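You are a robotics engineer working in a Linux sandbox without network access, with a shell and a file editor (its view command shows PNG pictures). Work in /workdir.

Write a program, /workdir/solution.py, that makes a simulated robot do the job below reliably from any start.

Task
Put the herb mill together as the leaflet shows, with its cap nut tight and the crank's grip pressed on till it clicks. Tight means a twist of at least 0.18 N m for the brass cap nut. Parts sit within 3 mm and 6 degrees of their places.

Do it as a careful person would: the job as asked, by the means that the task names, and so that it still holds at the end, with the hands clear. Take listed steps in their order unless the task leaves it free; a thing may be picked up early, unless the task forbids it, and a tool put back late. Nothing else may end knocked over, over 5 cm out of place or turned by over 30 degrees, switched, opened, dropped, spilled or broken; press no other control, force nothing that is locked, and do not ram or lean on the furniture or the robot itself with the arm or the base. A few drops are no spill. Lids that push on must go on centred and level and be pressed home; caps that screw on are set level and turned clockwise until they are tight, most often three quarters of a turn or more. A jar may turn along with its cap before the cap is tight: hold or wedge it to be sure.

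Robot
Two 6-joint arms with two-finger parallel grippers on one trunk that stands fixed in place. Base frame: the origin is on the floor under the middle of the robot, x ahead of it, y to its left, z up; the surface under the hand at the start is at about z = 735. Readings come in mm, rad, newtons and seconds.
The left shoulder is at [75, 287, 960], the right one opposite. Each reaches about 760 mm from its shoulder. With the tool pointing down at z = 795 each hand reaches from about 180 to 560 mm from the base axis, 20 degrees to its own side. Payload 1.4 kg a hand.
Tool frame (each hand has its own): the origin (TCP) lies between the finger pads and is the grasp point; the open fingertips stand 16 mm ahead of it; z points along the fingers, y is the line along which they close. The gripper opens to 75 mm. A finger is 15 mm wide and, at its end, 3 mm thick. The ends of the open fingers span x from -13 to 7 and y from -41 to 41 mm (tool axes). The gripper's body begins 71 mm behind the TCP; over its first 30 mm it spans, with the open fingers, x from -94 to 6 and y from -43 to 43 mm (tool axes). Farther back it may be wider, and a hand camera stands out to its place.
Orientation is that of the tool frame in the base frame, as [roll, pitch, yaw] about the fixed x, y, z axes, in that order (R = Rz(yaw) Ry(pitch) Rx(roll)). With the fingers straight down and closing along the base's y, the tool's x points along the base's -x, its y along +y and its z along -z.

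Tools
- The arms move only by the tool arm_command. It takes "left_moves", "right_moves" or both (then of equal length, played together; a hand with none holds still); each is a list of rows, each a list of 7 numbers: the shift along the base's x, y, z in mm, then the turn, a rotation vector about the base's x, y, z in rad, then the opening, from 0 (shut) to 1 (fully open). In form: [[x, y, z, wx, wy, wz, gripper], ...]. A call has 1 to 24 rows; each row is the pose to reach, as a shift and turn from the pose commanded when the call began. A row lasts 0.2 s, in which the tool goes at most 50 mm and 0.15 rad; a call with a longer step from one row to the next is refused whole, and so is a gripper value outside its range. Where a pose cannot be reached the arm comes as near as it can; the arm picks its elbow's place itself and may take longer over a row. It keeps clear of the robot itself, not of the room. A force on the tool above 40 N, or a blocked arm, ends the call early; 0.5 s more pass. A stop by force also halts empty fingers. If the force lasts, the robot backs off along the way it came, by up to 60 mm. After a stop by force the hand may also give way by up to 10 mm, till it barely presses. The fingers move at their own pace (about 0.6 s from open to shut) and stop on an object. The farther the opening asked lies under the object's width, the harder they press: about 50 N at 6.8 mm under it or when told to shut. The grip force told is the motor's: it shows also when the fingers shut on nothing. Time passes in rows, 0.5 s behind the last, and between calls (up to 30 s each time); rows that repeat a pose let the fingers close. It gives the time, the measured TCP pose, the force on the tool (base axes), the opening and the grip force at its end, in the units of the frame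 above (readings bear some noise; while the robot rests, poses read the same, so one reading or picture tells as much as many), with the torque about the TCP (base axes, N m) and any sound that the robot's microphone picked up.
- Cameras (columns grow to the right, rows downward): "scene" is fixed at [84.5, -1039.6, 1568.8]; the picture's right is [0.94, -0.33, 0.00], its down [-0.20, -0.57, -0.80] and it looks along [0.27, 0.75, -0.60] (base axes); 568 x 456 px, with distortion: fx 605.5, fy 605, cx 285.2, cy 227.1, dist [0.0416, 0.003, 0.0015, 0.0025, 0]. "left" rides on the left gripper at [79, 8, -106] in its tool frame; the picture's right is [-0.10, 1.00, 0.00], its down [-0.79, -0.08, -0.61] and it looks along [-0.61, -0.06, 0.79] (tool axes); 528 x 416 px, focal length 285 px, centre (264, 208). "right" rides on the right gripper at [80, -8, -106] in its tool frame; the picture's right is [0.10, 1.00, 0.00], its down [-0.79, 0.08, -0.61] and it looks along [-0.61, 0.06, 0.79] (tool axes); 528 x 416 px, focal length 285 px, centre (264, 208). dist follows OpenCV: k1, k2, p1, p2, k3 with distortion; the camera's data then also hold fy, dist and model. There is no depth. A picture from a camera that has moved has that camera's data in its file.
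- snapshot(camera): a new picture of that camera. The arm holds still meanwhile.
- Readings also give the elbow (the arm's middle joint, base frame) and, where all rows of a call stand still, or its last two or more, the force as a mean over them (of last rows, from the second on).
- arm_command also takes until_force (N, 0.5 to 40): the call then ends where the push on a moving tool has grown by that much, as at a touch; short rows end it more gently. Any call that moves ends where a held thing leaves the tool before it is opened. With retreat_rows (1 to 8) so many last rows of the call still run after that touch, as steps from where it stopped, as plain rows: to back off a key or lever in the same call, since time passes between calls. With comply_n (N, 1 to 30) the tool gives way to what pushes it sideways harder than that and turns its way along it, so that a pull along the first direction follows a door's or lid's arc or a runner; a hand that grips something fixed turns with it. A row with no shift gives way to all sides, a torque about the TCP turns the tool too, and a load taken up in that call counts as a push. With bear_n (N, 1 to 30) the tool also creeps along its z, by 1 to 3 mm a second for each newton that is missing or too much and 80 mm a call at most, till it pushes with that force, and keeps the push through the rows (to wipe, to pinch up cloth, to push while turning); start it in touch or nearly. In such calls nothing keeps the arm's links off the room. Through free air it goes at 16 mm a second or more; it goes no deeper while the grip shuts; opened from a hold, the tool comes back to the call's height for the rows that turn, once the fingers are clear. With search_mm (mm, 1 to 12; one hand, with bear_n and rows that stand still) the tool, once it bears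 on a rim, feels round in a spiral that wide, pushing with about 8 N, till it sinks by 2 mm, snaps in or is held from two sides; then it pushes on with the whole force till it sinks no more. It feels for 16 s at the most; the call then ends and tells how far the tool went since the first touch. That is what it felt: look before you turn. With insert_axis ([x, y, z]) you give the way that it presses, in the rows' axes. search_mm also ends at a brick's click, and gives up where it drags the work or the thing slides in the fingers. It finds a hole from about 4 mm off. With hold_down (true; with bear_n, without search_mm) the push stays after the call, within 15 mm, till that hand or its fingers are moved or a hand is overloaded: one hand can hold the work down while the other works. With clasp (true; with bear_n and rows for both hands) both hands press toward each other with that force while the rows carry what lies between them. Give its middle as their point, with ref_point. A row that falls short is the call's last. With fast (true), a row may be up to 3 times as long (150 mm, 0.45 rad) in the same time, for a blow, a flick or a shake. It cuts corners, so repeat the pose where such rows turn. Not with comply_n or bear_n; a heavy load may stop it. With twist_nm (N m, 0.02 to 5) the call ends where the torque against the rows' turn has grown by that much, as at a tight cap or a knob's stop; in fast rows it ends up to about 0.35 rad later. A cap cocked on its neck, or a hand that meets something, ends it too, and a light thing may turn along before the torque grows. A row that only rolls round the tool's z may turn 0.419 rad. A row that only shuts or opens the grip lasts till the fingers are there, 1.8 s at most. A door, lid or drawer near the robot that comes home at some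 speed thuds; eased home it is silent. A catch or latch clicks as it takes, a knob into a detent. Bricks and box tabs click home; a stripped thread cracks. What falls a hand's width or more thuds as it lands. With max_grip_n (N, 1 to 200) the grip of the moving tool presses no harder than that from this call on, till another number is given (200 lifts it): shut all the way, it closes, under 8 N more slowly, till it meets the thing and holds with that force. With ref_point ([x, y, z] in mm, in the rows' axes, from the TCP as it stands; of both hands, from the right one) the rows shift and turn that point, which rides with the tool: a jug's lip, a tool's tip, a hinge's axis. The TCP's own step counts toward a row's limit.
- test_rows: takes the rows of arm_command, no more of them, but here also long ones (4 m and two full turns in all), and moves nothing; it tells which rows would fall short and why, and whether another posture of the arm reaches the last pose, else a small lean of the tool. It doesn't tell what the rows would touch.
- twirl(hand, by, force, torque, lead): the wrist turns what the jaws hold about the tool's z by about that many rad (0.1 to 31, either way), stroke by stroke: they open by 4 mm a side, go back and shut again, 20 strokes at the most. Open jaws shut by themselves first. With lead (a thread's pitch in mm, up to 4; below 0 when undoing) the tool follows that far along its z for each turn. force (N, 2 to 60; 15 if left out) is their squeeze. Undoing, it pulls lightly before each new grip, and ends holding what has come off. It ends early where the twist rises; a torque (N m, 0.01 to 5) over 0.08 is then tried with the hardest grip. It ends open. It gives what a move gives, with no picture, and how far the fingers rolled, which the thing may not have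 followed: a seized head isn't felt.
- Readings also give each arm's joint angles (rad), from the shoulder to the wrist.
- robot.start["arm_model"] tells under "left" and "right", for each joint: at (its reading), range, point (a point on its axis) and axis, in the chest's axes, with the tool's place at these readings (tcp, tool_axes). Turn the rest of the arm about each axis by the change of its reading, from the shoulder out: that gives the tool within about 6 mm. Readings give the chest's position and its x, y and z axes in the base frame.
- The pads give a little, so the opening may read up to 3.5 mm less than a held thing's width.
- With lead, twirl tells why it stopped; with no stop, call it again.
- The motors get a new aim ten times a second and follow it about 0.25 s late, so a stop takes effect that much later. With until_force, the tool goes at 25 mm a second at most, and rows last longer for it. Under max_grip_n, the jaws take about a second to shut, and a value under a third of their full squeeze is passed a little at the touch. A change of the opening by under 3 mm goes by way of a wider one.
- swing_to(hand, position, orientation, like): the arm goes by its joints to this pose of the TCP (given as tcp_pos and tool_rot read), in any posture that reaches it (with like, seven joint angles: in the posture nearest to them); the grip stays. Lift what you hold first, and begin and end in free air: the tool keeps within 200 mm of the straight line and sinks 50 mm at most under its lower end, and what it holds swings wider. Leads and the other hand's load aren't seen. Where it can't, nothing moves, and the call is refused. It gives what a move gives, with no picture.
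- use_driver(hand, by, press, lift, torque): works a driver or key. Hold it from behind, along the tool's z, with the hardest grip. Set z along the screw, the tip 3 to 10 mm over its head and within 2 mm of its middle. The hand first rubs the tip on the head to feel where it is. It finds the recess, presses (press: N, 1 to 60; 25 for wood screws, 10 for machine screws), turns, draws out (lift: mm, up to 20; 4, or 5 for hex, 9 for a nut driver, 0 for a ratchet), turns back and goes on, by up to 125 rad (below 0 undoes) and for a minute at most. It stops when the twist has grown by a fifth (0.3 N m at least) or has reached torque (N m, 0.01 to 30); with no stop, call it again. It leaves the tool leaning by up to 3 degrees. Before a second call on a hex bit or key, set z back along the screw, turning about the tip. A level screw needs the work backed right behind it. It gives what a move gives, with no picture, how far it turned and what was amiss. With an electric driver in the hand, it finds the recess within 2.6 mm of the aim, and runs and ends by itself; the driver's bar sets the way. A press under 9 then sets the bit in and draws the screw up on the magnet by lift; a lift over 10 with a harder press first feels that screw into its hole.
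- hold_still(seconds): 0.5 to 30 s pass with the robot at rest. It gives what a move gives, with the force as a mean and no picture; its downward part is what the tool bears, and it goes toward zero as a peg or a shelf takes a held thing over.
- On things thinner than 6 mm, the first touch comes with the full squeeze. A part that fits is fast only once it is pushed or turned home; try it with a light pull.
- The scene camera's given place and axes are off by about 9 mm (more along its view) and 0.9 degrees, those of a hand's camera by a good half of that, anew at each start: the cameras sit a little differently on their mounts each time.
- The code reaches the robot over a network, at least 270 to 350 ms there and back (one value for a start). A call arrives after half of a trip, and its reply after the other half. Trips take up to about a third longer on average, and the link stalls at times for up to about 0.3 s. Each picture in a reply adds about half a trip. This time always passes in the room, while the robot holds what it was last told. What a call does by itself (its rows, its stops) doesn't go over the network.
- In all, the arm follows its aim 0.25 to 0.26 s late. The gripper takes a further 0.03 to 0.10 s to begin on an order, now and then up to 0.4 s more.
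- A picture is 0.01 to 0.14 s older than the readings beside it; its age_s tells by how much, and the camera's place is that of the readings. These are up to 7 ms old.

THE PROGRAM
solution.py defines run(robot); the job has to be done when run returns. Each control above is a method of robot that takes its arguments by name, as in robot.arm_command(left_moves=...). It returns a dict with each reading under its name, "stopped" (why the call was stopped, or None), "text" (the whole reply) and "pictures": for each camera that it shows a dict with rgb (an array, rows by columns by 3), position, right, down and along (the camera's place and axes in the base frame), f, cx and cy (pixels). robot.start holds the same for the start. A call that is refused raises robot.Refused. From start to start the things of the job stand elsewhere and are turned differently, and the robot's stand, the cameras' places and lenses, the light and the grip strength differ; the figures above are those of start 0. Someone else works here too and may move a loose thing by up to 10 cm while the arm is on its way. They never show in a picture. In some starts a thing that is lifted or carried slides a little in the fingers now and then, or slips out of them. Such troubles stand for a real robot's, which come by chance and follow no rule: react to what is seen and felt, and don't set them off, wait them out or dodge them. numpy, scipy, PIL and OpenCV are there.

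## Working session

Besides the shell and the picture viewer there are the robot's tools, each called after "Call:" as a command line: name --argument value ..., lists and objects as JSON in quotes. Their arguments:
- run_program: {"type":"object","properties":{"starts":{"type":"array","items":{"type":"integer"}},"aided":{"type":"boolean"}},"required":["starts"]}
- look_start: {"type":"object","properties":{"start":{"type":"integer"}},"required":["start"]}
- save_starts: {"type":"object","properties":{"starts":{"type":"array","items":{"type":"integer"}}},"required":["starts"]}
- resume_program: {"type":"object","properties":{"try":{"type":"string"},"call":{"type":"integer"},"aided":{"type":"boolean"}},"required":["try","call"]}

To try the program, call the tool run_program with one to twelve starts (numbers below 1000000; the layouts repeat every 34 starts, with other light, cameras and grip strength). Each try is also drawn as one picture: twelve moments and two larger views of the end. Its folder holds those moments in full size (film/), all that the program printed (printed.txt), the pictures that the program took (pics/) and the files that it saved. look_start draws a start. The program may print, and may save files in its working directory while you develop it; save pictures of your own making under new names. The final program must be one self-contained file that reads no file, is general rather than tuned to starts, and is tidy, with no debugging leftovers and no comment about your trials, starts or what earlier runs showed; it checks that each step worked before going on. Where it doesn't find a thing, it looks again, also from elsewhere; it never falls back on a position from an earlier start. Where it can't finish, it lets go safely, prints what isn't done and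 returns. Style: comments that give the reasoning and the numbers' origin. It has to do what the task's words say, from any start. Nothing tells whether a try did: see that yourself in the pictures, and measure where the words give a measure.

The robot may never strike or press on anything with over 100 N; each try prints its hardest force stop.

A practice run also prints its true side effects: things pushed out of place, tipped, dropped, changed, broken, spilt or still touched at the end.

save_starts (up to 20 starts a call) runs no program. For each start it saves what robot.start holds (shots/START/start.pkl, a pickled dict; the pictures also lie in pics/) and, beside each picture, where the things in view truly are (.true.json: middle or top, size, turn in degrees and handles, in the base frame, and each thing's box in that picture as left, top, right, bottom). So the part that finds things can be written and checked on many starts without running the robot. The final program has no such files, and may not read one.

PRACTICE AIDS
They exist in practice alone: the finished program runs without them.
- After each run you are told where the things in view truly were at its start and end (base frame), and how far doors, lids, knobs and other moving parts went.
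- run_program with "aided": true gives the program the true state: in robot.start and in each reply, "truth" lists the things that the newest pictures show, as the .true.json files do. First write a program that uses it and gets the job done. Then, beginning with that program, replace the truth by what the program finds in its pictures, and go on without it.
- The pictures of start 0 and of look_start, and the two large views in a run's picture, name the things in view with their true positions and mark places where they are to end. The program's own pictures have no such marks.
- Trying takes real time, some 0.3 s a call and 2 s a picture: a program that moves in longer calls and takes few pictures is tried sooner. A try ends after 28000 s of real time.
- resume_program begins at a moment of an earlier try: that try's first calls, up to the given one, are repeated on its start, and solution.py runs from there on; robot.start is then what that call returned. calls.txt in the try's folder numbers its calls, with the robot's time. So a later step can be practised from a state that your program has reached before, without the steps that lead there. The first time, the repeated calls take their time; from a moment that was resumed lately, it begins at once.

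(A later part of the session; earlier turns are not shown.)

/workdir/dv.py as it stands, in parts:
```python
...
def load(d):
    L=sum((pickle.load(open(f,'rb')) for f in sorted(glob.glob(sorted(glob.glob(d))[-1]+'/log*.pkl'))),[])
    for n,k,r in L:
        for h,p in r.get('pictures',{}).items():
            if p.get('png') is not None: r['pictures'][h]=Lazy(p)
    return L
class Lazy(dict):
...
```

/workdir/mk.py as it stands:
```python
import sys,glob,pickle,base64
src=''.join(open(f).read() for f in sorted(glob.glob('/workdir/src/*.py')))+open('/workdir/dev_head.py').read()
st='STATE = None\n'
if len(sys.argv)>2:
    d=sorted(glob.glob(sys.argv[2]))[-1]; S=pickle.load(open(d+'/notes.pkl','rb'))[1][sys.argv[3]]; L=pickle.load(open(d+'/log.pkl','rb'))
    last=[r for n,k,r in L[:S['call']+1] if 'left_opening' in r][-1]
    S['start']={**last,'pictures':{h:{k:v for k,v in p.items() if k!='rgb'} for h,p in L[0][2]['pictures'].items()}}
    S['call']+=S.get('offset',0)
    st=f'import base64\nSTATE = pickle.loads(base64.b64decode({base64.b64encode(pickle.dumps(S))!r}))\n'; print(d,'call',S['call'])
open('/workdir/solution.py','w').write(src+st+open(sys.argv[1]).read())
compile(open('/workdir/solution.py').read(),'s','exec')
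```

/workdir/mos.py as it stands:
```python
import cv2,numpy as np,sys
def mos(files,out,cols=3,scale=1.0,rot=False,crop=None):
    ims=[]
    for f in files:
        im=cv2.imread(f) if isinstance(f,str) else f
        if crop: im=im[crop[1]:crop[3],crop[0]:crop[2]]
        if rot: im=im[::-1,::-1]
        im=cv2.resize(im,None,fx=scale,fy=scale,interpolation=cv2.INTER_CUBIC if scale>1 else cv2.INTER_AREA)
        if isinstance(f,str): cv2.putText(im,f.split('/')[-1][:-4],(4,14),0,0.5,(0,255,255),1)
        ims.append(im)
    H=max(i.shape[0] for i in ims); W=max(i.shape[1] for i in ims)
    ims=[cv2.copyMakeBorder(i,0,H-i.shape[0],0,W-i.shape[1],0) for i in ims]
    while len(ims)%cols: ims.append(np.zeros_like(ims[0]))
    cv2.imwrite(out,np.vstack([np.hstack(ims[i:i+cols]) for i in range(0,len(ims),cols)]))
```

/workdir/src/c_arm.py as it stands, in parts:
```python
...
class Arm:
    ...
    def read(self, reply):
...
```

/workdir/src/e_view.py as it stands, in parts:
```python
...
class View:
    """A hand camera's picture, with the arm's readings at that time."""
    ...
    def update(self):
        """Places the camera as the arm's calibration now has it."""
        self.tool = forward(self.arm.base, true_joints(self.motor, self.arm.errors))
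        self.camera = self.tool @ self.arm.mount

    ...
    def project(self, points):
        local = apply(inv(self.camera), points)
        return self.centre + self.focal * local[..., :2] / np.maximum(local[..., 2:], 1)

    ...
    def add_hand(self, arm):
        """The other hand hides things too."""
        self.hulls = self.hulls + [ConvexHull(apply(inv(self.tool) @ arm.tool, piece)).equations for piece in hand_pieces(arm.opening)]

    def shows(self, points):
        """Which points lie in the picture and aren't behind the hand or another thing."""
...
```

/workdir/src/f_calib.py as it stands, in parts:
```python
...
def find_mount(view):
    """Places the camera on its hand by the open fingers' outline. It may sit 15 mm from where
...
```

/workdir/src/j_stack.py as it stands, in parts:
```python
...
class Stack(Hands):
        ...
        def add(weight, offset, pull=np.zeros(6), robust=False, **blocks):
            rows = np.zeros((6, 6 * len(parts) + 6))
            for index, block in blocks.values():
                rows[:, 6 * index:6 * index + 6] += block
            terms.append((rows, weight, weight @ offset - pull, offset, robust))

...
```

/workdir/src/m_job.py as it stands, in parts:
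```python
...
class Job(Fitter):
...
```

View /workdir/v/a.png

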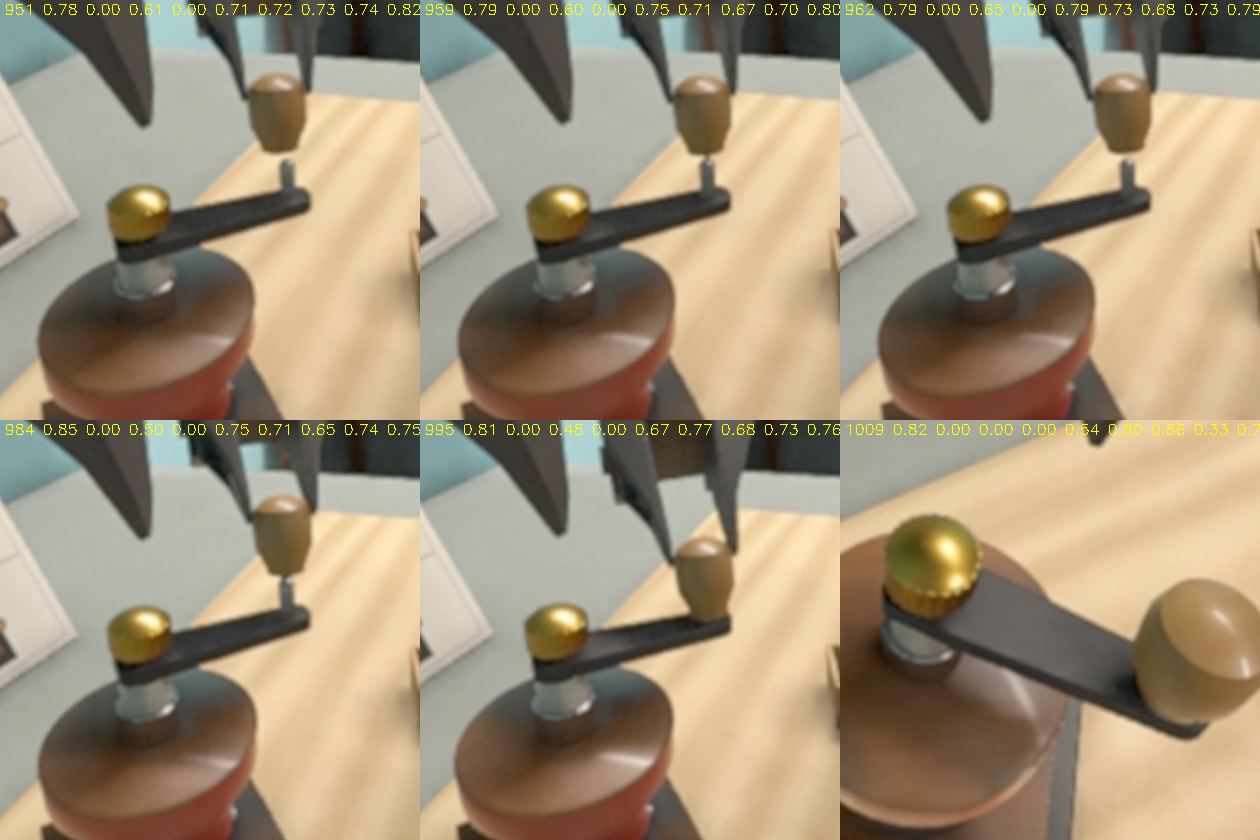

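```bash
cd /workdir; cat > mkset.py <<'EOF'
exec(open('dl.py').read())
os.makedirs('sets',exist_ok=True)
for d in sorted(glob.glob('runs/040_*')+glob.glob('runs/010_*')):
    L=pickle.load(open(sorted(glob.glob(d+'/log*.pkl'))[0],'rb')); n=max(i for i,(a,k,r) in enumerate(L[:70]) if k.get('tag') in('cal','survey'))
    pickle.dump(L[:n+4],open('sets/%s.pkl'%d.replace('runs/','').replace('_start','_'),'wb'))
EOF
python3 mkset.py; ls sets; python3 - <<'EOF'
exec(open('dl.py').read())
L=pickle.load(open('sets/040_20.pkl','rb'))
ims=[cv2.resize(cv2.imdecode(r['pictures'][k['camera']]['png'],1)[::-1,::-1,::-1],(396,312),interpolation=cv2.INTER_AREA) for n,k,r in L if k.get('tag')=='survey']
mos(ims,'v/a.png',4)
EOF
```

```text
010_0.pkl
010_1.pkl
010_10.pklTraceback (most recent call last):
  File "/workdir/mkset.py", line 4, in <module>
    L=pickle.load(open(sorted(glob.glob(d+'/log*.pkl'))[0],'rb')); n=max(i for i,(a,k,r) in enumerate(L[:70]) if k.get('tag') in('cal','survey'))
                       ~~~~~~~~~~~~~~~~~~~~~~~~~~~~~~~~^^^
IndexError: list index out of range
Traceback (most recent call last):
  File "<stdin>", line 2, in <module>
FileNotFoundError: [Errno 2] No such file or directory: 'sets/040_20.pkl'
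```

View /workdir/v/a.png

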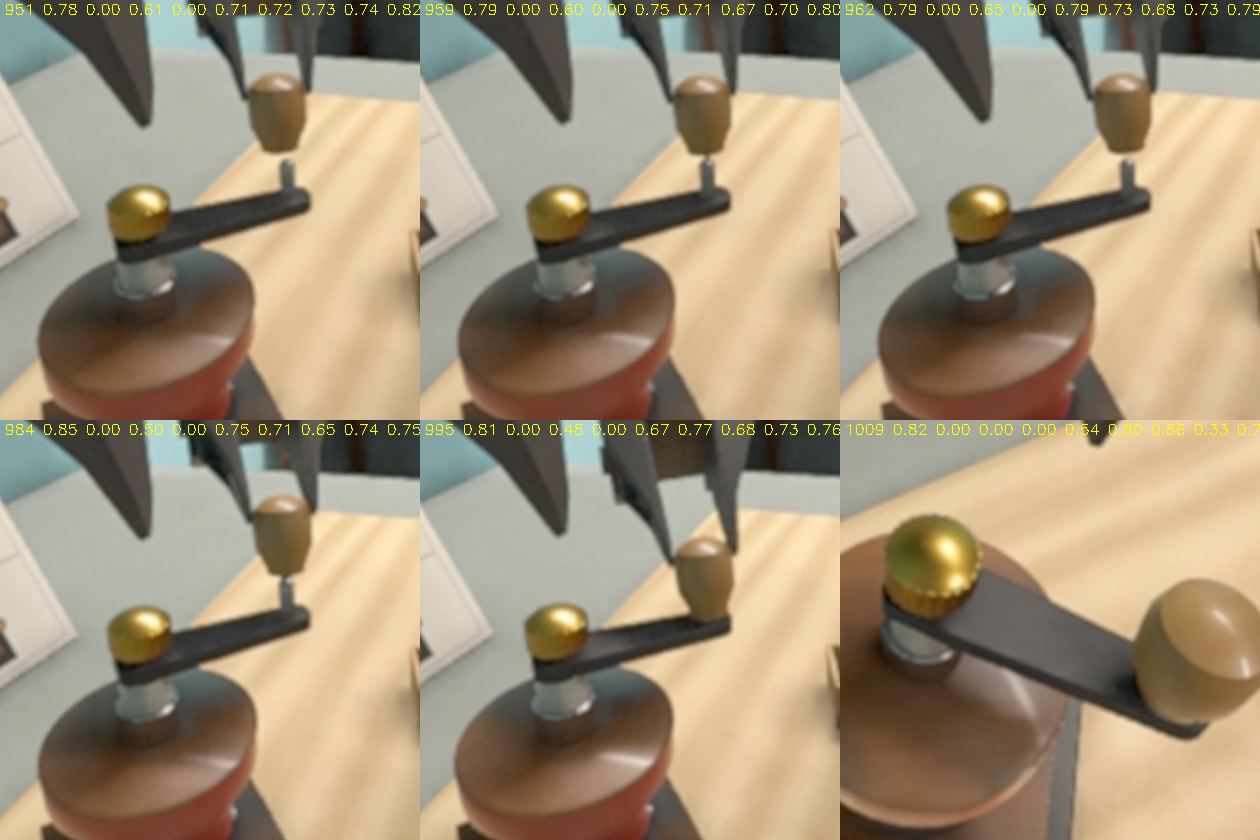

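```bash
cd /workdir; sed -i "s/^for d in sorted(\(.*\)):$/for d in [d for d in sorted(\1) if glob.glob(d+'\/log*.pkl')]:/" mkset.py; python3 mkset.py; ls sets | tr '\n' ' '; python3 - <<'EOF'
exec(open('dl.py').read())
L=pickle.load(open('sets/040_20.pkl','rb'))
ims=[cv2.resize(cv2.imdecode(r['pictures'][k['camera']]['png'],1)[::-1,::-1,::-1],(396,312),interpolation=cv2.INTER_AREA) for n,k,r in L if k.get('tag')=='survey']
mos(ims,'v/b.png',4)
EOF
```

```text
010_0.pkl 010_1.pkl 010_10.pkl 010_2.pkl 010_3.pkl 010_4.pkl 010_5.pkl 010_6.pkl 010_7.pkl 010_8.pkl 010_9.pkl 040_11.pkl 040_12.pkl 040_13.pkl 040_15.pkl 040_16.pkl 040_17.pkl 040_19.pkl 040_20.pkl 040_21.pkl 040_22.pkl 040_5.pkl 040_7.pkl 
```

View /workdir/v/b.png

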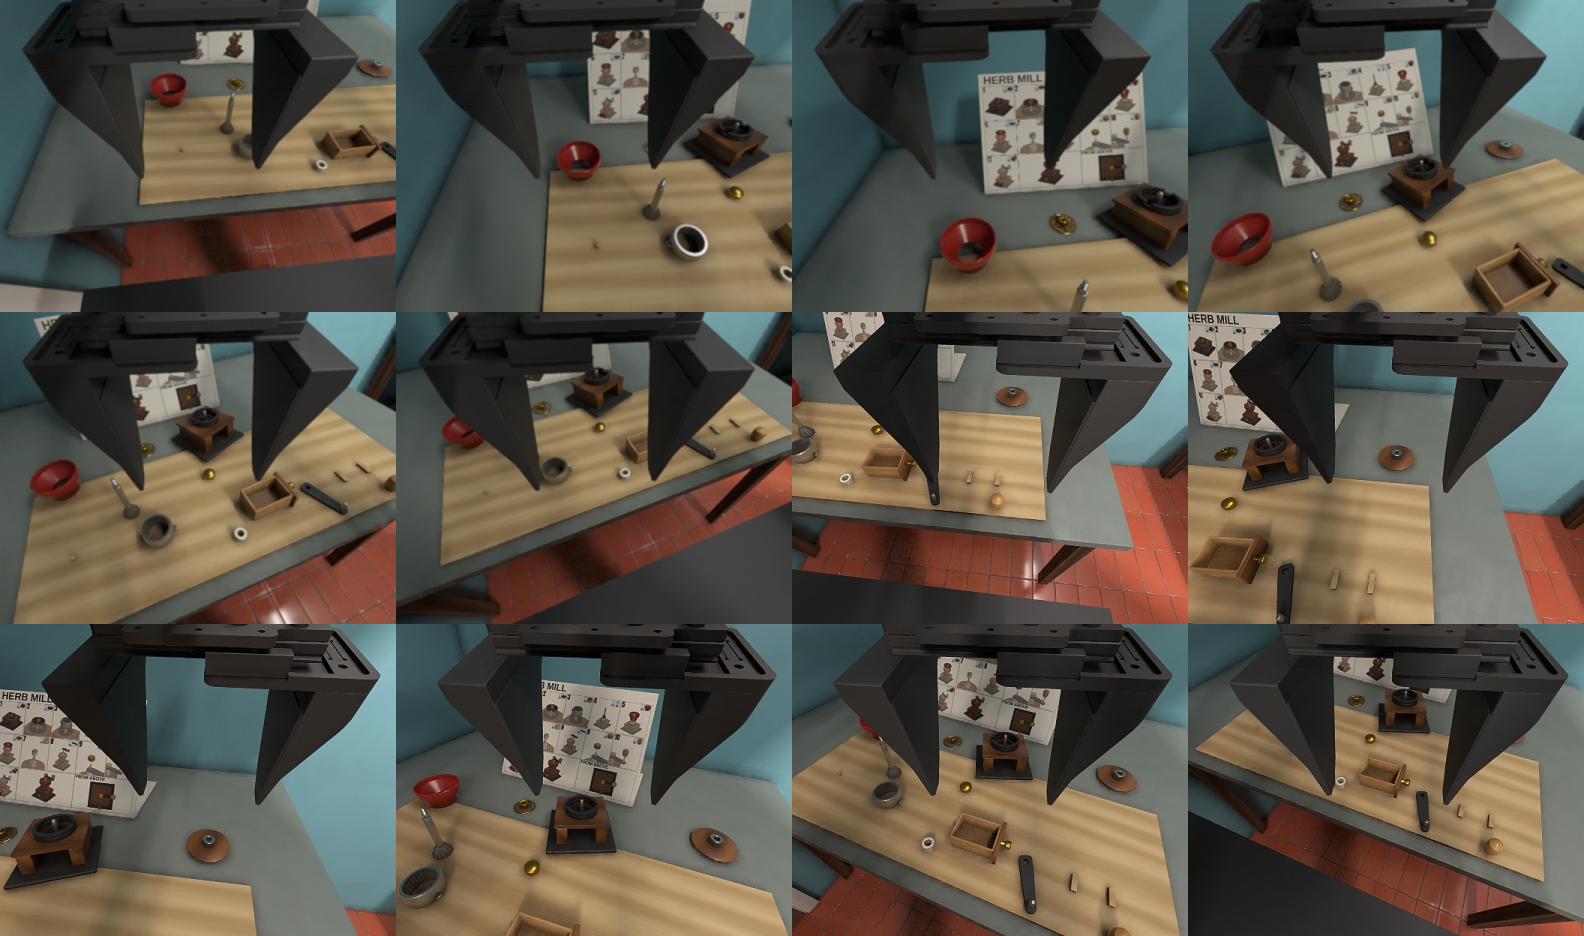

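```bash
cd /workdir; export OPENBLAS_NUM_THREADS=1; cat > fs.py <<'EOF'
exec(open('dl.py').read())
from dv import Lazy
def dataset(name):
    L=pickle.load(open(f'sets/{name}.pkl','rb'))
    for n,k,r in L:
        for h,p in r.get('pictures',{}).items():
            if p.get('png') is not None: r['pictures'][h]=Lazy(p)
    W=Job(SimpleNamespace(start=L[0][2])); A={a.hand:a for a in W.arms}; V=[]; T={}
    for t in L[0][2].get('truth',[]): T[t['name']]=t
    done=set()
    for i,(n,k,r) in enumerate(L):
        if 'left_opening' in r:
            for a in A.values(): a.read(r)
        for t in r.get('truth',[]): T.setdefault(t['name'],t)
        if n=='snapshot' and k.get('tag') in ('survey','cal'):
            a=A[k['camera']]; v=View(a,r['pictures'][a.hand]); v.tag=k['tag']; v.add_hand(W.arms[a is W.arms[0]]); V.append(v)
            if a.hand not in done and find_mount(View(a,r['pictures'][a.hand])): done.add(a.hand)
    for v in V: v.update()
    return W,V,T
NAMES=sorted(f[5:-4] for f in glob.glob('sets/*.pkl'))
EOF
python3 - <<'EOF'
exec(open('fs.py').read())
np.set_printoptions(precision=2)
for name in NAMES[::2]:
    W,V,T=dataset(name); b=T.get('mill work board')
    if not b: continue
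    out=[]
    for a in W.arms:
        def samp(P):
            c=[]
            for v in V:
                if v.arm is a and v.tag=='survey':
                    u=v.project(P[v.shows(P)]).astype(int); c.append(cv2.blur(v.rgb,(3,3))[u[:,1],u[:,0]])
            c=np.log(np.vstack(c)+4.); f=np.c_[c[:,0]-c[:,1],c[:,2]-c[:,1],c[:,1]]; m=np.median(f,0); return m,np.median(abs(f-m),0)*1.5
        w=samp(np.array([(x,y,744) for x in range(370,441,10) for y in range(-230,231,10)]))
        t=samp(np.array([(b['centre'][0]+x,b['centre'][1]+s*y,735) for x in range(-80,250,10) for y in range(450,500,10) for s in (-1,1)]))
        out+=[w[0],w[1],t[0]-w[0],'|']
    print(name,*out)
EOF
```

```text
010_0 [ 0.16 -0.31  5.  ] [0.02 0.03 0.11] [-0.22  0.26 -0.4 ] | [ 0.15 -0.33  4.58] [0.03 0.04 0.27] [-0.23  0.28  0.06] |
010_10 [ 0.14 -0.31  5.04] [0.02 0.03 0.14] [-0.24  0.27 -0.48] | [ 0.15 -0.32  4.91] [0.02 0.03 0.19] [-0.22  0.27  0.01] |
010_3 [ 0.17 -0.34  4.82] [0.05 0.03 0.28] [-0.26  0.26 -0.25] | [ 0.13 -0.32  4.58] [0.04 0.04 0.29] [-0.26  0.27  0.15] |
010_5 [ 0.19 -0.34  5.12] [0.02 0.04 0.12] [-0.23  0.25 -0.31] | [ 0.14 -0.33  5.09] [0.02 0.04 0.19] [-0.21  0.27 -0.06] |
010_7 [ 0.17 -0.32  4.66] [0.06 0.07 0.73] [-0.26  0.23  0.19] | [ 0.15 -0.35  4.82] [0.04 0.05 0.42] [-0.24  0.26  0.28] |
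010_9 [ 0.1  -0.23  5.09] [0.02 0.04 0.19] [-0.23  0.25 -0.31] | [ 0.15 -0.32  4.74] [0.03 0.04 0.25] [-0.22  0.28  0.13] |
040_12 [ 0.18 -0.34  4.89] [0.04 0.05 0.37] [-0.25  0.27 -0.38] | [ 0.19 -0.35  4.64] [0.03 0.04 0.29] [-0.24  0.28  0.15] |
040_15 [ 0.15 -0.37  5.32] [0.04 0.03 0.13] [-0.21  0.22 -0.27] | [ 0.19 -0.36  5.14] [0.03 0.05 0.27] [-0.21  0.26  0.03] |
040_17 [ 0.16 -0.25  5.14] [0.05 0.04 0.28] [-0.24  0.22 -0.29] | [ 0.19 -0.33  4.99] [0.02 0.04 0.24] [-0.22  0.25  0.03] |
040_20 [ 0.16 -0.33  4.74] [0.03 0.04 0.3 ] [-0.24  0.26 -0.23] | [ 0.21 -0.34  4.67] [0.04 0.05 0.28] [-0.24  0.28  0.16] |
040_22 [ 0.19 -0.35  4.81] [0.04 0.04 0.32] [-0.24  0.26 -0.24] | [ 0.2  -0.36  4.37] [0.08 0.07 0.81] [-0.25  0.28  0.61] |
040_7 [ 0.17 -0.32  4.62] [0.06 0.08 0.74] [-0.26  0.23  0.2 ] | [ 0.15 -0.34  4.88] [0.04 0.05 0.42] [-0.23  0.26 -0.05] |
```

```bash
cd /workdir; wc -l src/*.py e16.py dev_head.py fake.py fs.py mk.py ed.py; cat src/a_geom.py src/b_shape.py
```

```text
   111 src/a_geom.py
   164 src/b_shape.py
   269 src/c_arm.py
   133 src/d_parts.py
   165 src/e_view.py
    91 src/f_calib.py
   144 src/g_room.py
   120 src/h_plan.py
   176 src/i_hands.py
   296 src/j_stack.py
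   192 src/k_nut.py
    93 src/m_job.py
    61 e16.py
    46 dev_head.py
    49 fake.py
    20 fs.py
    11 mk.py
     6 ed.py
  2147 total
import itertools
from contextlib import suppress
from functools import cache, cached_property
from types import SimpleNamespace

import cv2
import numpy as np
from scipy.spatial import ConvexHull
from scipy.spatial.distance import cdist
from scipy.spatial.transform import Rotation

# ---------------------------------------------------------------------------
# Poses: 4x4 matrices in mm, singly or in stacks. Angles are in degrees, except for
# joint angles and rotation vectors.
# ---------------------------------------------------------------------------

UP = np.array([0.0, 0.0, 1.0])


def rodrigues(vector):
    return Rotation.from_rotvec(np.array(vector, float)).as_matrix()


def rotvec(matrix):
    return Rotation.from_matrix(matrix).as_rotvec()


def pose(place=(0, 0, 0), turn=np.eye(3)):
    out = np.zeros(np.broadcast_shapes(np.shape(place)[:-1], np.shape(turn)[:-2]) + (4, 4))
    out[..., :3, :3], out[..., :3, 3], out[..., 3, 3] = turn, place, 1
    return out


def turned(axis, angle):
    """A turn about the x, y or z axis (0, 1, 2) as a pose."""
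    angle = np.radians(angle)
    out = pose(np.zeros(np.shape(angle) + (3,)))
    i, j = (axis + 1) % 3, (axis + 2) % 3
    out[..., i, i] = out[..., j, j] = np.cos(angle)
    out[..., j, i], out[..., i, j] = np.sin(angle), -np.sin(angle)
    return out


def at(x=0.0, y=0.0, z=0.0, yaw=0.0):
    return pose(np.stack(np.broadcast_arrays(x, y, z), -1)) @ turned(2, yaw)


def inv(T):
    back = np.swapaxes(T[..., :3, :3], -1, -2)
    return pose(-(back @ T[..., :3, 3:])[..., 0], back)


def apply(T, points):
    """Points (n x 3, or one) carried by a pose, or n points by each pose of a stack."""
    moved = np.asarray(points, float) @ np.swapaxes(T[..., :3, :3], -1, -2)
    return moved + (T[..., None, :3, 3] if np.ndim(points) > 1 else T[..., :3, 3])


def shifted(T, by):
    return pose(T[..., :3, 3] + by, T[..., :3, :3])


def nudged(T, step):
    """T shifted by step[:3] and turned about its own origin by step[3:] (outer axes)."""
    return pose(T[..., :3, 3] + step[..., :3], rodrigues(step[..., 3:]) @ T[..., :3, :3])


def gap(to, start):
    """The step that nudges `start` onto `to`."""
    turn = to[..., :3, :3] @ np.swapaxes(start[..., :3, :3], -1, -2)
    return np.concatenate([to[..., :3, 3] - start[..., :3, 3], rotvec(turn.reshape(-1, 3, 3)).reshape(turn.shape[:-1])], -1)


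def norm(vector):
    return np.linalg.norm(vector, axis=-1)


def unit(vector):
    return np.asarray(vector, float) / np.maximum(norm(vector), 1e-9)[..., None]


def span(first, last, step):
    return np.linspace(first, last, int(np.ceil(norm(np.subtract(last, first).reshape(-1)) / step)) + 1)


def thinned(points, spacing):
    return points[np.unique(np.round(points / spacing), axis=0, return_index=True)[1]]


def wrap(angle, period=360.0):
    return (angle + period / 2) % period - period / 2


def heading(vector):
    return np.degrees(np.arctan2(vector[..., 1], vector[..., 0]))


def yaw_of(T):
    return np.degrees(np.arctan2(T[..., 1, 0] - T[..., 0, 1], T[..., 0, 0] + T[..., 1, 1]))


def tilt_of(T):
    return np.degrees(np.arccos(np.clip(T[..., 2, 2], -1, 1)))


def swing_between(a, b):
    """The least rotation that takes direction a to direction b."""
    axis = np.cross(a, b)
    return rodrigues(unit(axis) * np.arctan2(norm(axis), np.dot(a, b)))


# ---------------------------------------------------------------------------
# Shapes: the edges that a camera can see of a thing, and its solids, which hide edges
# and stand in the hand's way.
# ---------------------------------------------------------------------------

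class Shape:
    def __init__(self, spacing=1.5):
        self.spacing = spacing
        self.points = np.zeros((0, 3))
        self.tangents = np.zeros((0, 3))
        self.curved = []                    # turned surfaces: their outline depends on the view
        self.solids = []                    # each gives the signed distance of points
        self.cloud = np.zeros((0, 3))       # points that span the solids

    def _edge(self, points, tangents):
        self.points = np.vstack([self.points, points])
        self.tangents = np.vstack([self.tangents, tangents])
        return self

    def _along(self, length):
        count = max(2, int(length / self.spacing + 0.37))
        return (np.arange(count)[:, None] + 0.5) / count

    def lines(self, *corners):
        for a, b in zip(np.array(corners, float), np.array(corners[1:], float)):
            share = self._along(norm(b - a))
            self._edge(a + share * (b - a), np.tile(unit(b - a), (len(share), 1)))
        return self

    def loop(self, corners, z):
        return self.lines(*[(x, y, z) for x, y in [*corners, corners[0]]])

    def circle(self, radius, z, frame=np.eye(4), arc=(0, 360)):
        first, last = np.radians(arc)
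        angle = first + (last - first) * self._along(radius * (last - first))[:, 0]
        cos, sin, zero = np.cos(angle), np.sin(angle), 0 * angle
        return self._edge(apply(frame, np.c_[radius * cos, radius * sin, z + zero]),
                          np.c_[-sin, cos, zero] @ frame[:3, :3].T)

    def convex(self, corners):
        planes = np.unique(ConvexHull(corners).equations.round(5), axis=0)
        self.solids.append(lambda X: (planes[:, :3] @ X.T + planes[:, 3:]).max(0))
        self.cloud = np.vstack([self.cloud, corners])
        return self

    def prism(self, corners, low, high, edges=True):
        if edges:
            self.loop(corners, low).loop(corners, high)
            for x, y in corners if len(corners) == 4 else ():
                self.lines((x, y, low), (x, y, high))
        return self.convex([(x, y, z) for x, y in corners for z in (low, high)])

    def box(self, x0, x1, y0, y1, low, high, edges=True):
        return self.prism(rectangle(x0, x1, y0, y1), low, high, edges)

    def lathe(self, profile, circles=(), outlines=(), frame=np.eye(4)):
        """A turned solid. profile: the (radius, z) corners of its section; circles: those
        corners that show as an edge; outlines: those sides (from corner i to the next)
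        whose outline shows."""
        profile = np.array(profile, float)
        for i in circles:
            self.circle(*profile[i], frame)
        for i in outlines:
            a, b = profile[i], profile[i + 1]
            self.curved.append((frame, a + self._along(norm(b - a)) * (b - a), unit(b - a)[::-1] * [1, -1]))
        # The section's distance field, as a raster of 0.2 mm.
        low, high = np.array([-20, profile[:, 1].min() - 20]), profile.max(0) + 20
        section = np.zeros(np.round((high - low) * 5 + 1).astype(int)[::-1], np.uint8)
        across = np.where(profile[:, :1] == 0, profile - [20, 0], profile)
        cv2.fillPoly(section, [np.round((across - low) * 5).astype(np.int32)], 1)
        field = (cv2.distanceTransform(1 - section, cv2.DIST_L2, 5) - cv2.distanceTransform(section, cv2.DIST_L2, 5)) / 5
        back = inv(frame)

        def distance(X):
            X = apply(back, X)
            spot = np.c_[np.hypot(X[:, 0], X[:, 1]), X[:, 2]]
            inside = np.clip(spot, low, high)
            col, row = ((inside - low) * 5 + 0.4).astype(int).T
            return field[row, col] + np.abs(spot - inside).max(1) + 0.2
        self.solids.append(distance)
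        rings = [apply(turned(2, np.arange(0, 360, 22.5)), (r, 0, z)) for r, z in profile]
        self.cloud = np.unique(np.vstack([self.cloud, apply(frame, np.vstack(rings))]).round(2), axis=0)
        return self

    def contour(self, eye):
        """The edge points that this shape shows to an eye, and at each the normal of the plane
        through the eye that touches the edge."""
        points, normals = [self.points], [np.cross(self.tangents, self.points - eye)]
        for frame, samples, (n_r, n_z) in self.curved:
            local = apply(inv(frame), eye)
            cos = (n_r * samples[:, 0] + n_z * (samples[:, 1] - local[2])) / (n_r * np.hypot(*local[:2]) + 1e-9)
            r, z, cos = np.c_[samples, cos][np.abs(cos) < 0.97].T
            for side in (-1, 1):
                angle = np.arctan2(local[1], local[0]) + side * np.arccos(cos)
                c, s = np.cos(angle), np.sin(angle)
                points.append(apply(frame, np.c_[r * c, r * s, z]))
                normals.append(np.c_[n_r * c, n_r * s, n_z + 0 * c] @ frame[:3, :3].T)
        points, normals = np.vstack(points), np.vstack(normals)
        shown = ~self.hides(points, eye)
        return points[shown], normals[shown]

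    def distance(self, points):
        return np.min([solid(points) for solid in self.solids], 0)

    def hides(self, points, eye, margin=-0.35):
        """Which of the points this shape hides from the eye: rays are probed every 1.5 mm."""
        hidden = np.zeros(len(points), bool)
        box = np.array([self.cloud.min(0) - 2, self.cloud.max(0) + 2])
        rays = unit(eye - points)
        ends = (box[:, None] - points) / np.where(np.abs(rays) < 1e-6, 1e-6, rays)
        near, far = np.maximum(ends.min(0).max(1), 0), np.minimum(ends.max(0).min(1), norm(eye - points))
        steps = np.arange(0.7, min(200, (far - near).max(initial=0)), 1.5)
        ray, step = np.nonzero(near[:, None] + steps < far[:, None])
        if len(ray):
            hidden[ray[self.distance(points[ray] + rays[ray] * (near[ray] + steps[step])[:, None]) < margin]] = True
        return hidden


class Group:
    """Shapes in poses, which show as one."""
    spacing = 1.5

    def __init__(self, members):
        self.members = members

    def contour(self, eye):
        found = []
        for shape, T in self.members:
            points, normals = shape.contour(apply(inv(T), eye))
            rows = np.c_[apply(T, points), normals @ T[:3, :3].T][::round(2 / shape.spacing)]
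            for other, place in self.members:
                if other is not shape:
                    rows = rows[~other.hides(apply(inv(place), rows[:, :3]), apply(inv(place), eye))]
            found.append(rows)
        return np.hsplit(np.vstack(found), 2)


def rectangle(x0, x1, y0, y1):
    return [(x0, y0), (x1, y0), (x1, y1), (x0, y1)]


def finger_pieces(opening):
    """The fingers as convex pieces in the tool frame: plates with a straight edge at +x and
    a slanting one at -x that thicken outward (measured in the hand cameras)."""
    sections = [(16.3, -8.5, 5.1, 0.0, 2.8), (-11.0, -30.5, 5.4, 1.0, 7.4), (-44.6, -62.0, 5.6, 2.0, 21.4),
                (-58.0, -94.0, 6.0, 2.0, 22.0)]
    return [np.array([(x, side * (y + opening / 2), z) for z, x0, x1, *ys in pair for x in (x0, x1) for y in ys])
            for side in (-1, 1) for pair in zip(sections, sections[1:])]


def hand_pieces(opening):
    return finger_pieces(opening) + [np.array(list(itertools.product((-94, 6), (-50, 50), (-100, -58))), float)]


def finger_edges(opening):
    """The open fingers' outline as the hand's own camera sees it."""
    shape = Shape(2.0).convex(np.eye(4, 3))
    for side in (-1, 1):
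        outline = np.array([(-45, 1.8, -28.3), (-8.5, 0, 15.3), (5.1, 0, 16.4), (5.1, 2.8, 16.4),
                            (5.4, 7.4, -10.9), (5.6, 21.4, -44.6)])
        shape.lines(*(outline + [0, opening / 2, 0]) * [1, side, 1])
    return shape
```

```bash
cd /workdir; cat src/d_parts.py
```

```text
# ---------------------------------------------------------------------------
# The things of the job. Sizes were measured in the hand cameras. Each frame has z = 0 at
# the thing's underside, as it sits in the mill.
# ---------------------------------------------------------------------------

TABLE, BOARD_TOP = 735.0, 744.0
# The board (its long side along y), its peg and its two rails: x and y from and to, and height.
BOARD_BLOCKS = [(-150, 150, -400, 400, 9), (-35, -19, 305, 321, 21), (-90, -54, -249, -237, 21), (-90, -54, -307, -295, 21)]
STAND = np.array([(-200, -452, 0), (162, 452, 862)])       # the robot's own platform, corner to corner
PIN = 70.0      # from the crank's hole to its pin
PADS = np.array([0.0, 0.0, 9.0])        # the middle of the finger pads, in the tool frame


def mill_shape():
    """The opening for the catch box faces -y; the collar's notches lie on the x axis."""
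    shape = Shape(2.0).box(-69.4, 69.4, -69.4, 69.4, 3, 8.6).box(-68, 68, -68, 68, 0, 10.2, False)
    shape.box(-49.6, 49.6, 40, 50, 10, 50, False).lines((-49.6, 50, 10.2), (49.6, 50, 10.2))
    shape.box(-54, 54, -50, 54, 50, 57.6)
    shape.lathe([(28.3, 57.6), (34.85, 57.6), (34.85, 73.6), (28.3, 73.6)], [1], [1])
    shape.lathe([(0, 57.6), (4.1, 57.6), (4.1, 80.6), (2.9, 83.6), (0, 83.6)], [3], [1, 2])
    for s in (-1, 1):
        shape.box(s * 28.8, s * 49.6, -49.5, 50, 10, 50, False)
        shape.lines((s * 28.8, -49.5, 50), (s * 28.8, -49.5, 10.2), (s * 49.6, -49.5, 10.2), (s * 49.6, 50, 10.2),
                    (s * 49.6, 50, 50)).lines((s * 49.6, -49.5, 10.2), (s * 49.6, -49.5, 50))
        shape.circle(28.3, 73.6, arc=(s * 90 - 77.5, s * 90 + 77.5)).circle(34.85, 73.6, arc=(s * 90 - 80, s * 90 + 80))
        for y in (-6.1, 6.1):
            shape.lines((s * 27.6, y, 73.6), (s * 34.3, y, 73.6))
    return shape


def ring_shape():
    shape = Shape(1).lathe([(22.35, 0), (27.8, 0), (27.8, 28.1), (26.3, 30.4), (22.35, 30.4)], [1, 3, 4], [1, 2])
    return shape.box(26.8, 34.3, -3.45, 3.45, 7.2, 13.1).box(-34.3, -26.8, -3.45, 3.45, 7.2, 13.1)


def cone_shape():
    profile = [(0, 0), (17.6, 0), (8, 22.2), (6, 22.2), (6, 90), (2.7, 90), (2.7, 97), (2.7, 109.5), (1.8, 111), (0, 111)]
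    return Shape(1).lathe(profile, [1, 2, 4, 8], [1, 3, 6]).box(-4, 4, -4, 4, 90, 97, False)


def crank_shape():
    """The square hole is at the origin, the pin on the x axis."""
    half = [(-12, -9.5), (-9.5, -11.9), (12, -11.9), (PIN, -8.4), (PIN + 5, -7), (PIN + 8.4, -2.6)]
    shape = Shape(1).prism(half + [(x, -y) for x, y in half[::-1]], 0, 7).loop(rectangle(-4.3, 4.3, -4.3, 4.3), 7)
    return shape.lathe([(0, 7), (4, 7), (4, 23.4), (2.3, 25.4), (0, 25.4)], [1, 3], [1, 2], at(PIN))


def box_shape():
    """The front plate's back is at y = 0, the knob toward -y."""
    shape = Shape().box(-33.7, 33.7, -6.1, 0, 0.6, 38.8).box(-27.4, 27.4, 0, 82.2, 0, 3, False)
    for wall in ((-27.4, -23.9, 0, 82.2), (23.9, 27.4, 0, 82.2), (-27.4, 27.4, 78.7, 82.2), (-27.4, 27.4, 0, 3.5)):
        shape.box(*wall, 0, 36.1, False)
    for z in (0, 36.1):
        shape.lines((-27.4, 0, z), (-27.4, 82.2, z), (27.4, 82.2, z), (27.4, 0, z))
    for x in (-27.4, 27.4):
        shape.lines((x, 82.2, 0), (x, 82.2, 36.1))
    shape.loop(rectangle(-23.9, 23.9, 3.5, 78.7), 36.1).loop(rectangle(-23.9, 23.9, 3.5, 78.7), 3)
    return shape.lathe([(0, 0), (4.7, 0), (4.7, 8), (8, 11), (8, 19), (0, 19)], [4], [1, 2, 3], at(0, -6.1, 20) @ turned(0, 90))


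def board_shape():
    shape = Shape(6.0)
    for block in BOARD_BLOCKS:
        shape.box(*block[:4], 0, block[4], block is BOARD_BLOCKS[0])
    return shape


def grips(tips, width, leans, yaws=(0,), x=0.0, y=0.0, seats=True, cost=0.0):
    """Ways to hold a part: the tool's pose in the part's frame, the width between the fingers
    and the lean. The pads, 9 mm ahead of the TCP, meet over (x, y); the fingertips end at `tips`.
    seats: the part can be put into the mill in this hold; cost: how much less sure it is."""
    found = []
    for yaw, lean in itertools.product(yaws, leans):
        sin, cos = np.sin(np.radians(lean)), np.cos(np.radians(lean))
        height = tips + 7.3 * cos + max(5.1 * sin, -8.5 * sin)
        found.append(SimpleNamespace(tool=tool_at((x, y, height), yaw, lean) @ pose(-PADS), width=width, lean=lean,
                                     seats=seats, cost=cost + abs(lean) / 20))
    return found


class Part:
    def __init__(self, name, shape, spin=360, ways=(), seat=0.0, weight=0.0):
        """spin: the turn about z after which it is the same to the hand; seat: its height in
        the mill; weight: in N, where the arm feels it."""
        self.name, self.shape, self.grips, self.seat, self.weight = name, shape, ways, seat, weight
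        self.spins = turned(2, np.arange(0, 360, spin))
        self.middle = (shape.cloud.min(0) + shape.cloud.max(0)) / 2
        self.radius = norm(shape.cloud - self.middle).max()

    @cached_property
    def balance(self):
        """The centre of its weight."""
        grid = np.stack(np.meshgrid(*np.linspace(self.shape.cloud.min(0), self.shape.cloud.max(0), 30).T), -1).reshape(-1, 3)
        return grid[self.shape.distance(grid) < 0].mean(0)

    @cached_property
    def skin(self):
        """Points about 3 mm apart all over its convex hull."""
        points = [row for a, b, c in self.shape.cloud[ConvexHull(self.shape.cloud).simplices]
                  for left, right in span([a, a], [b, c], 4) for row in span(left, right, 3)]
        return thinned(np.array(points), 2)


ROUND, LEANS = 15, range(-30, 51, 10)
BOARD = Part("work board", board_shape())
MILL = Part("mill body", mill_shape(), 360, grips(67, 8.2, LEANS, range(0, 360, 15)), weight=10)
SCREEN = Part("brass screen", Shape(1).lathe(
    [(4.55, 0), (27.2, 0), (27.2, 2.7), (24.1, 2.7), (24.1, 1), (8.8, 1), (8.8, 14), (4.55, 14)], [1, 2, 3, 6, 7], [5]),
    ROUND, grips(4.5, 17.6, LEANS), 57.8)
RING = Part("ring burr", ring_shape(), 180, grips(16.5, 55.6, LEANS, range(0, 180, 15)), 60.8)
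CONE = Part("cone burr", cone_shape(), ROUND, grips(34, 12, range(-120, 121, 10)), 71.6)
HOPPER = Part("red hopper", Shape().lathe(
    [(28.6, 0), (31.6, 0), (31.6, 14.2), (46.8, 37.7), (46.8, 51.2), (44.35, 51.2), (44.35, 40), (22.15, 14.2),
     (28.6, 14.2)], [1, 4, 5, 7], [1, 2, 3]), ROUND, grips(41, 2.5, LEANS, (-90, 90), x=45.6), 78.2)
LID = Part("hopper lid", Shape().lathe(
    [(6.3, 0), (41.7, 0), (41.7, 5), (47.4, 6), (47.4, 8.4), (12.65, 12.6), (12.65, 25), (6.3, 25)], [4, 5, 6, 7], [5]),
    ROUND, grips(15, 25.3, LEANS), 122.5)
SPACER = Part("white spacer", Shape(1).lathe([(6.55, 0), (11, 0), (11, 14), (6.55, 14)], [1, 2, 3], [1]),
              ROUND, grips(3.5, 22, LEANS), 147.6)
# Held by its pin, the crank may swing down unless the fingers close along its length.
CRANK = Part("crank", crank_shape(), 360, grips(1, 24, LEANS, (0, 180), x=2)
             + grips(10, 8, LEANS, (60, 90, 120, 240, 270, 300), x=PIN, seats=False, cost=3.5)
             + grips(10, 8, LEANS, (0, 30, 150, 180, 210, 330), x=PIN, seats=False, cost=7), 161.6)
NUT = Part("brass cap nut", Shape(1).lathe(
    [(0, 0), (8.9, 0), (8.9, 3.6), (13.2, 3.6), (13.2, 13.5), (12.6, 14), (9, 16.9), (4.5, 18.8), (0, 19.6)], [1, 3, 5], [3, 5, 6]),
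    ROUND, grips(3.5, 26.4, LEANS), 170.8)
GRIP = Part("crank grip", Shape(1).lathe(
    [(0, 0), (8.1, 0), (13.3, 13), (13.8, 24.5), (11.7, 31.3), (5.7, 35.2), (0, 35.2)], [1, 4], [1, 2, 3, 4]),
    ROUND, grips(13, 27, LEANS), 168.6)
BOX = Part("catch box", box_shape(), 360, grips(18, 54.8, LEANS, (-90, 90), y=28) + grips(27, 9.6, LEANS, (0, 180), y=-1.3), 10.2)
PARTS = [SCREEN, RING, CONE, HOPPER, LID, SPACER, CRANK, NUT, GRIP, BOX]
```

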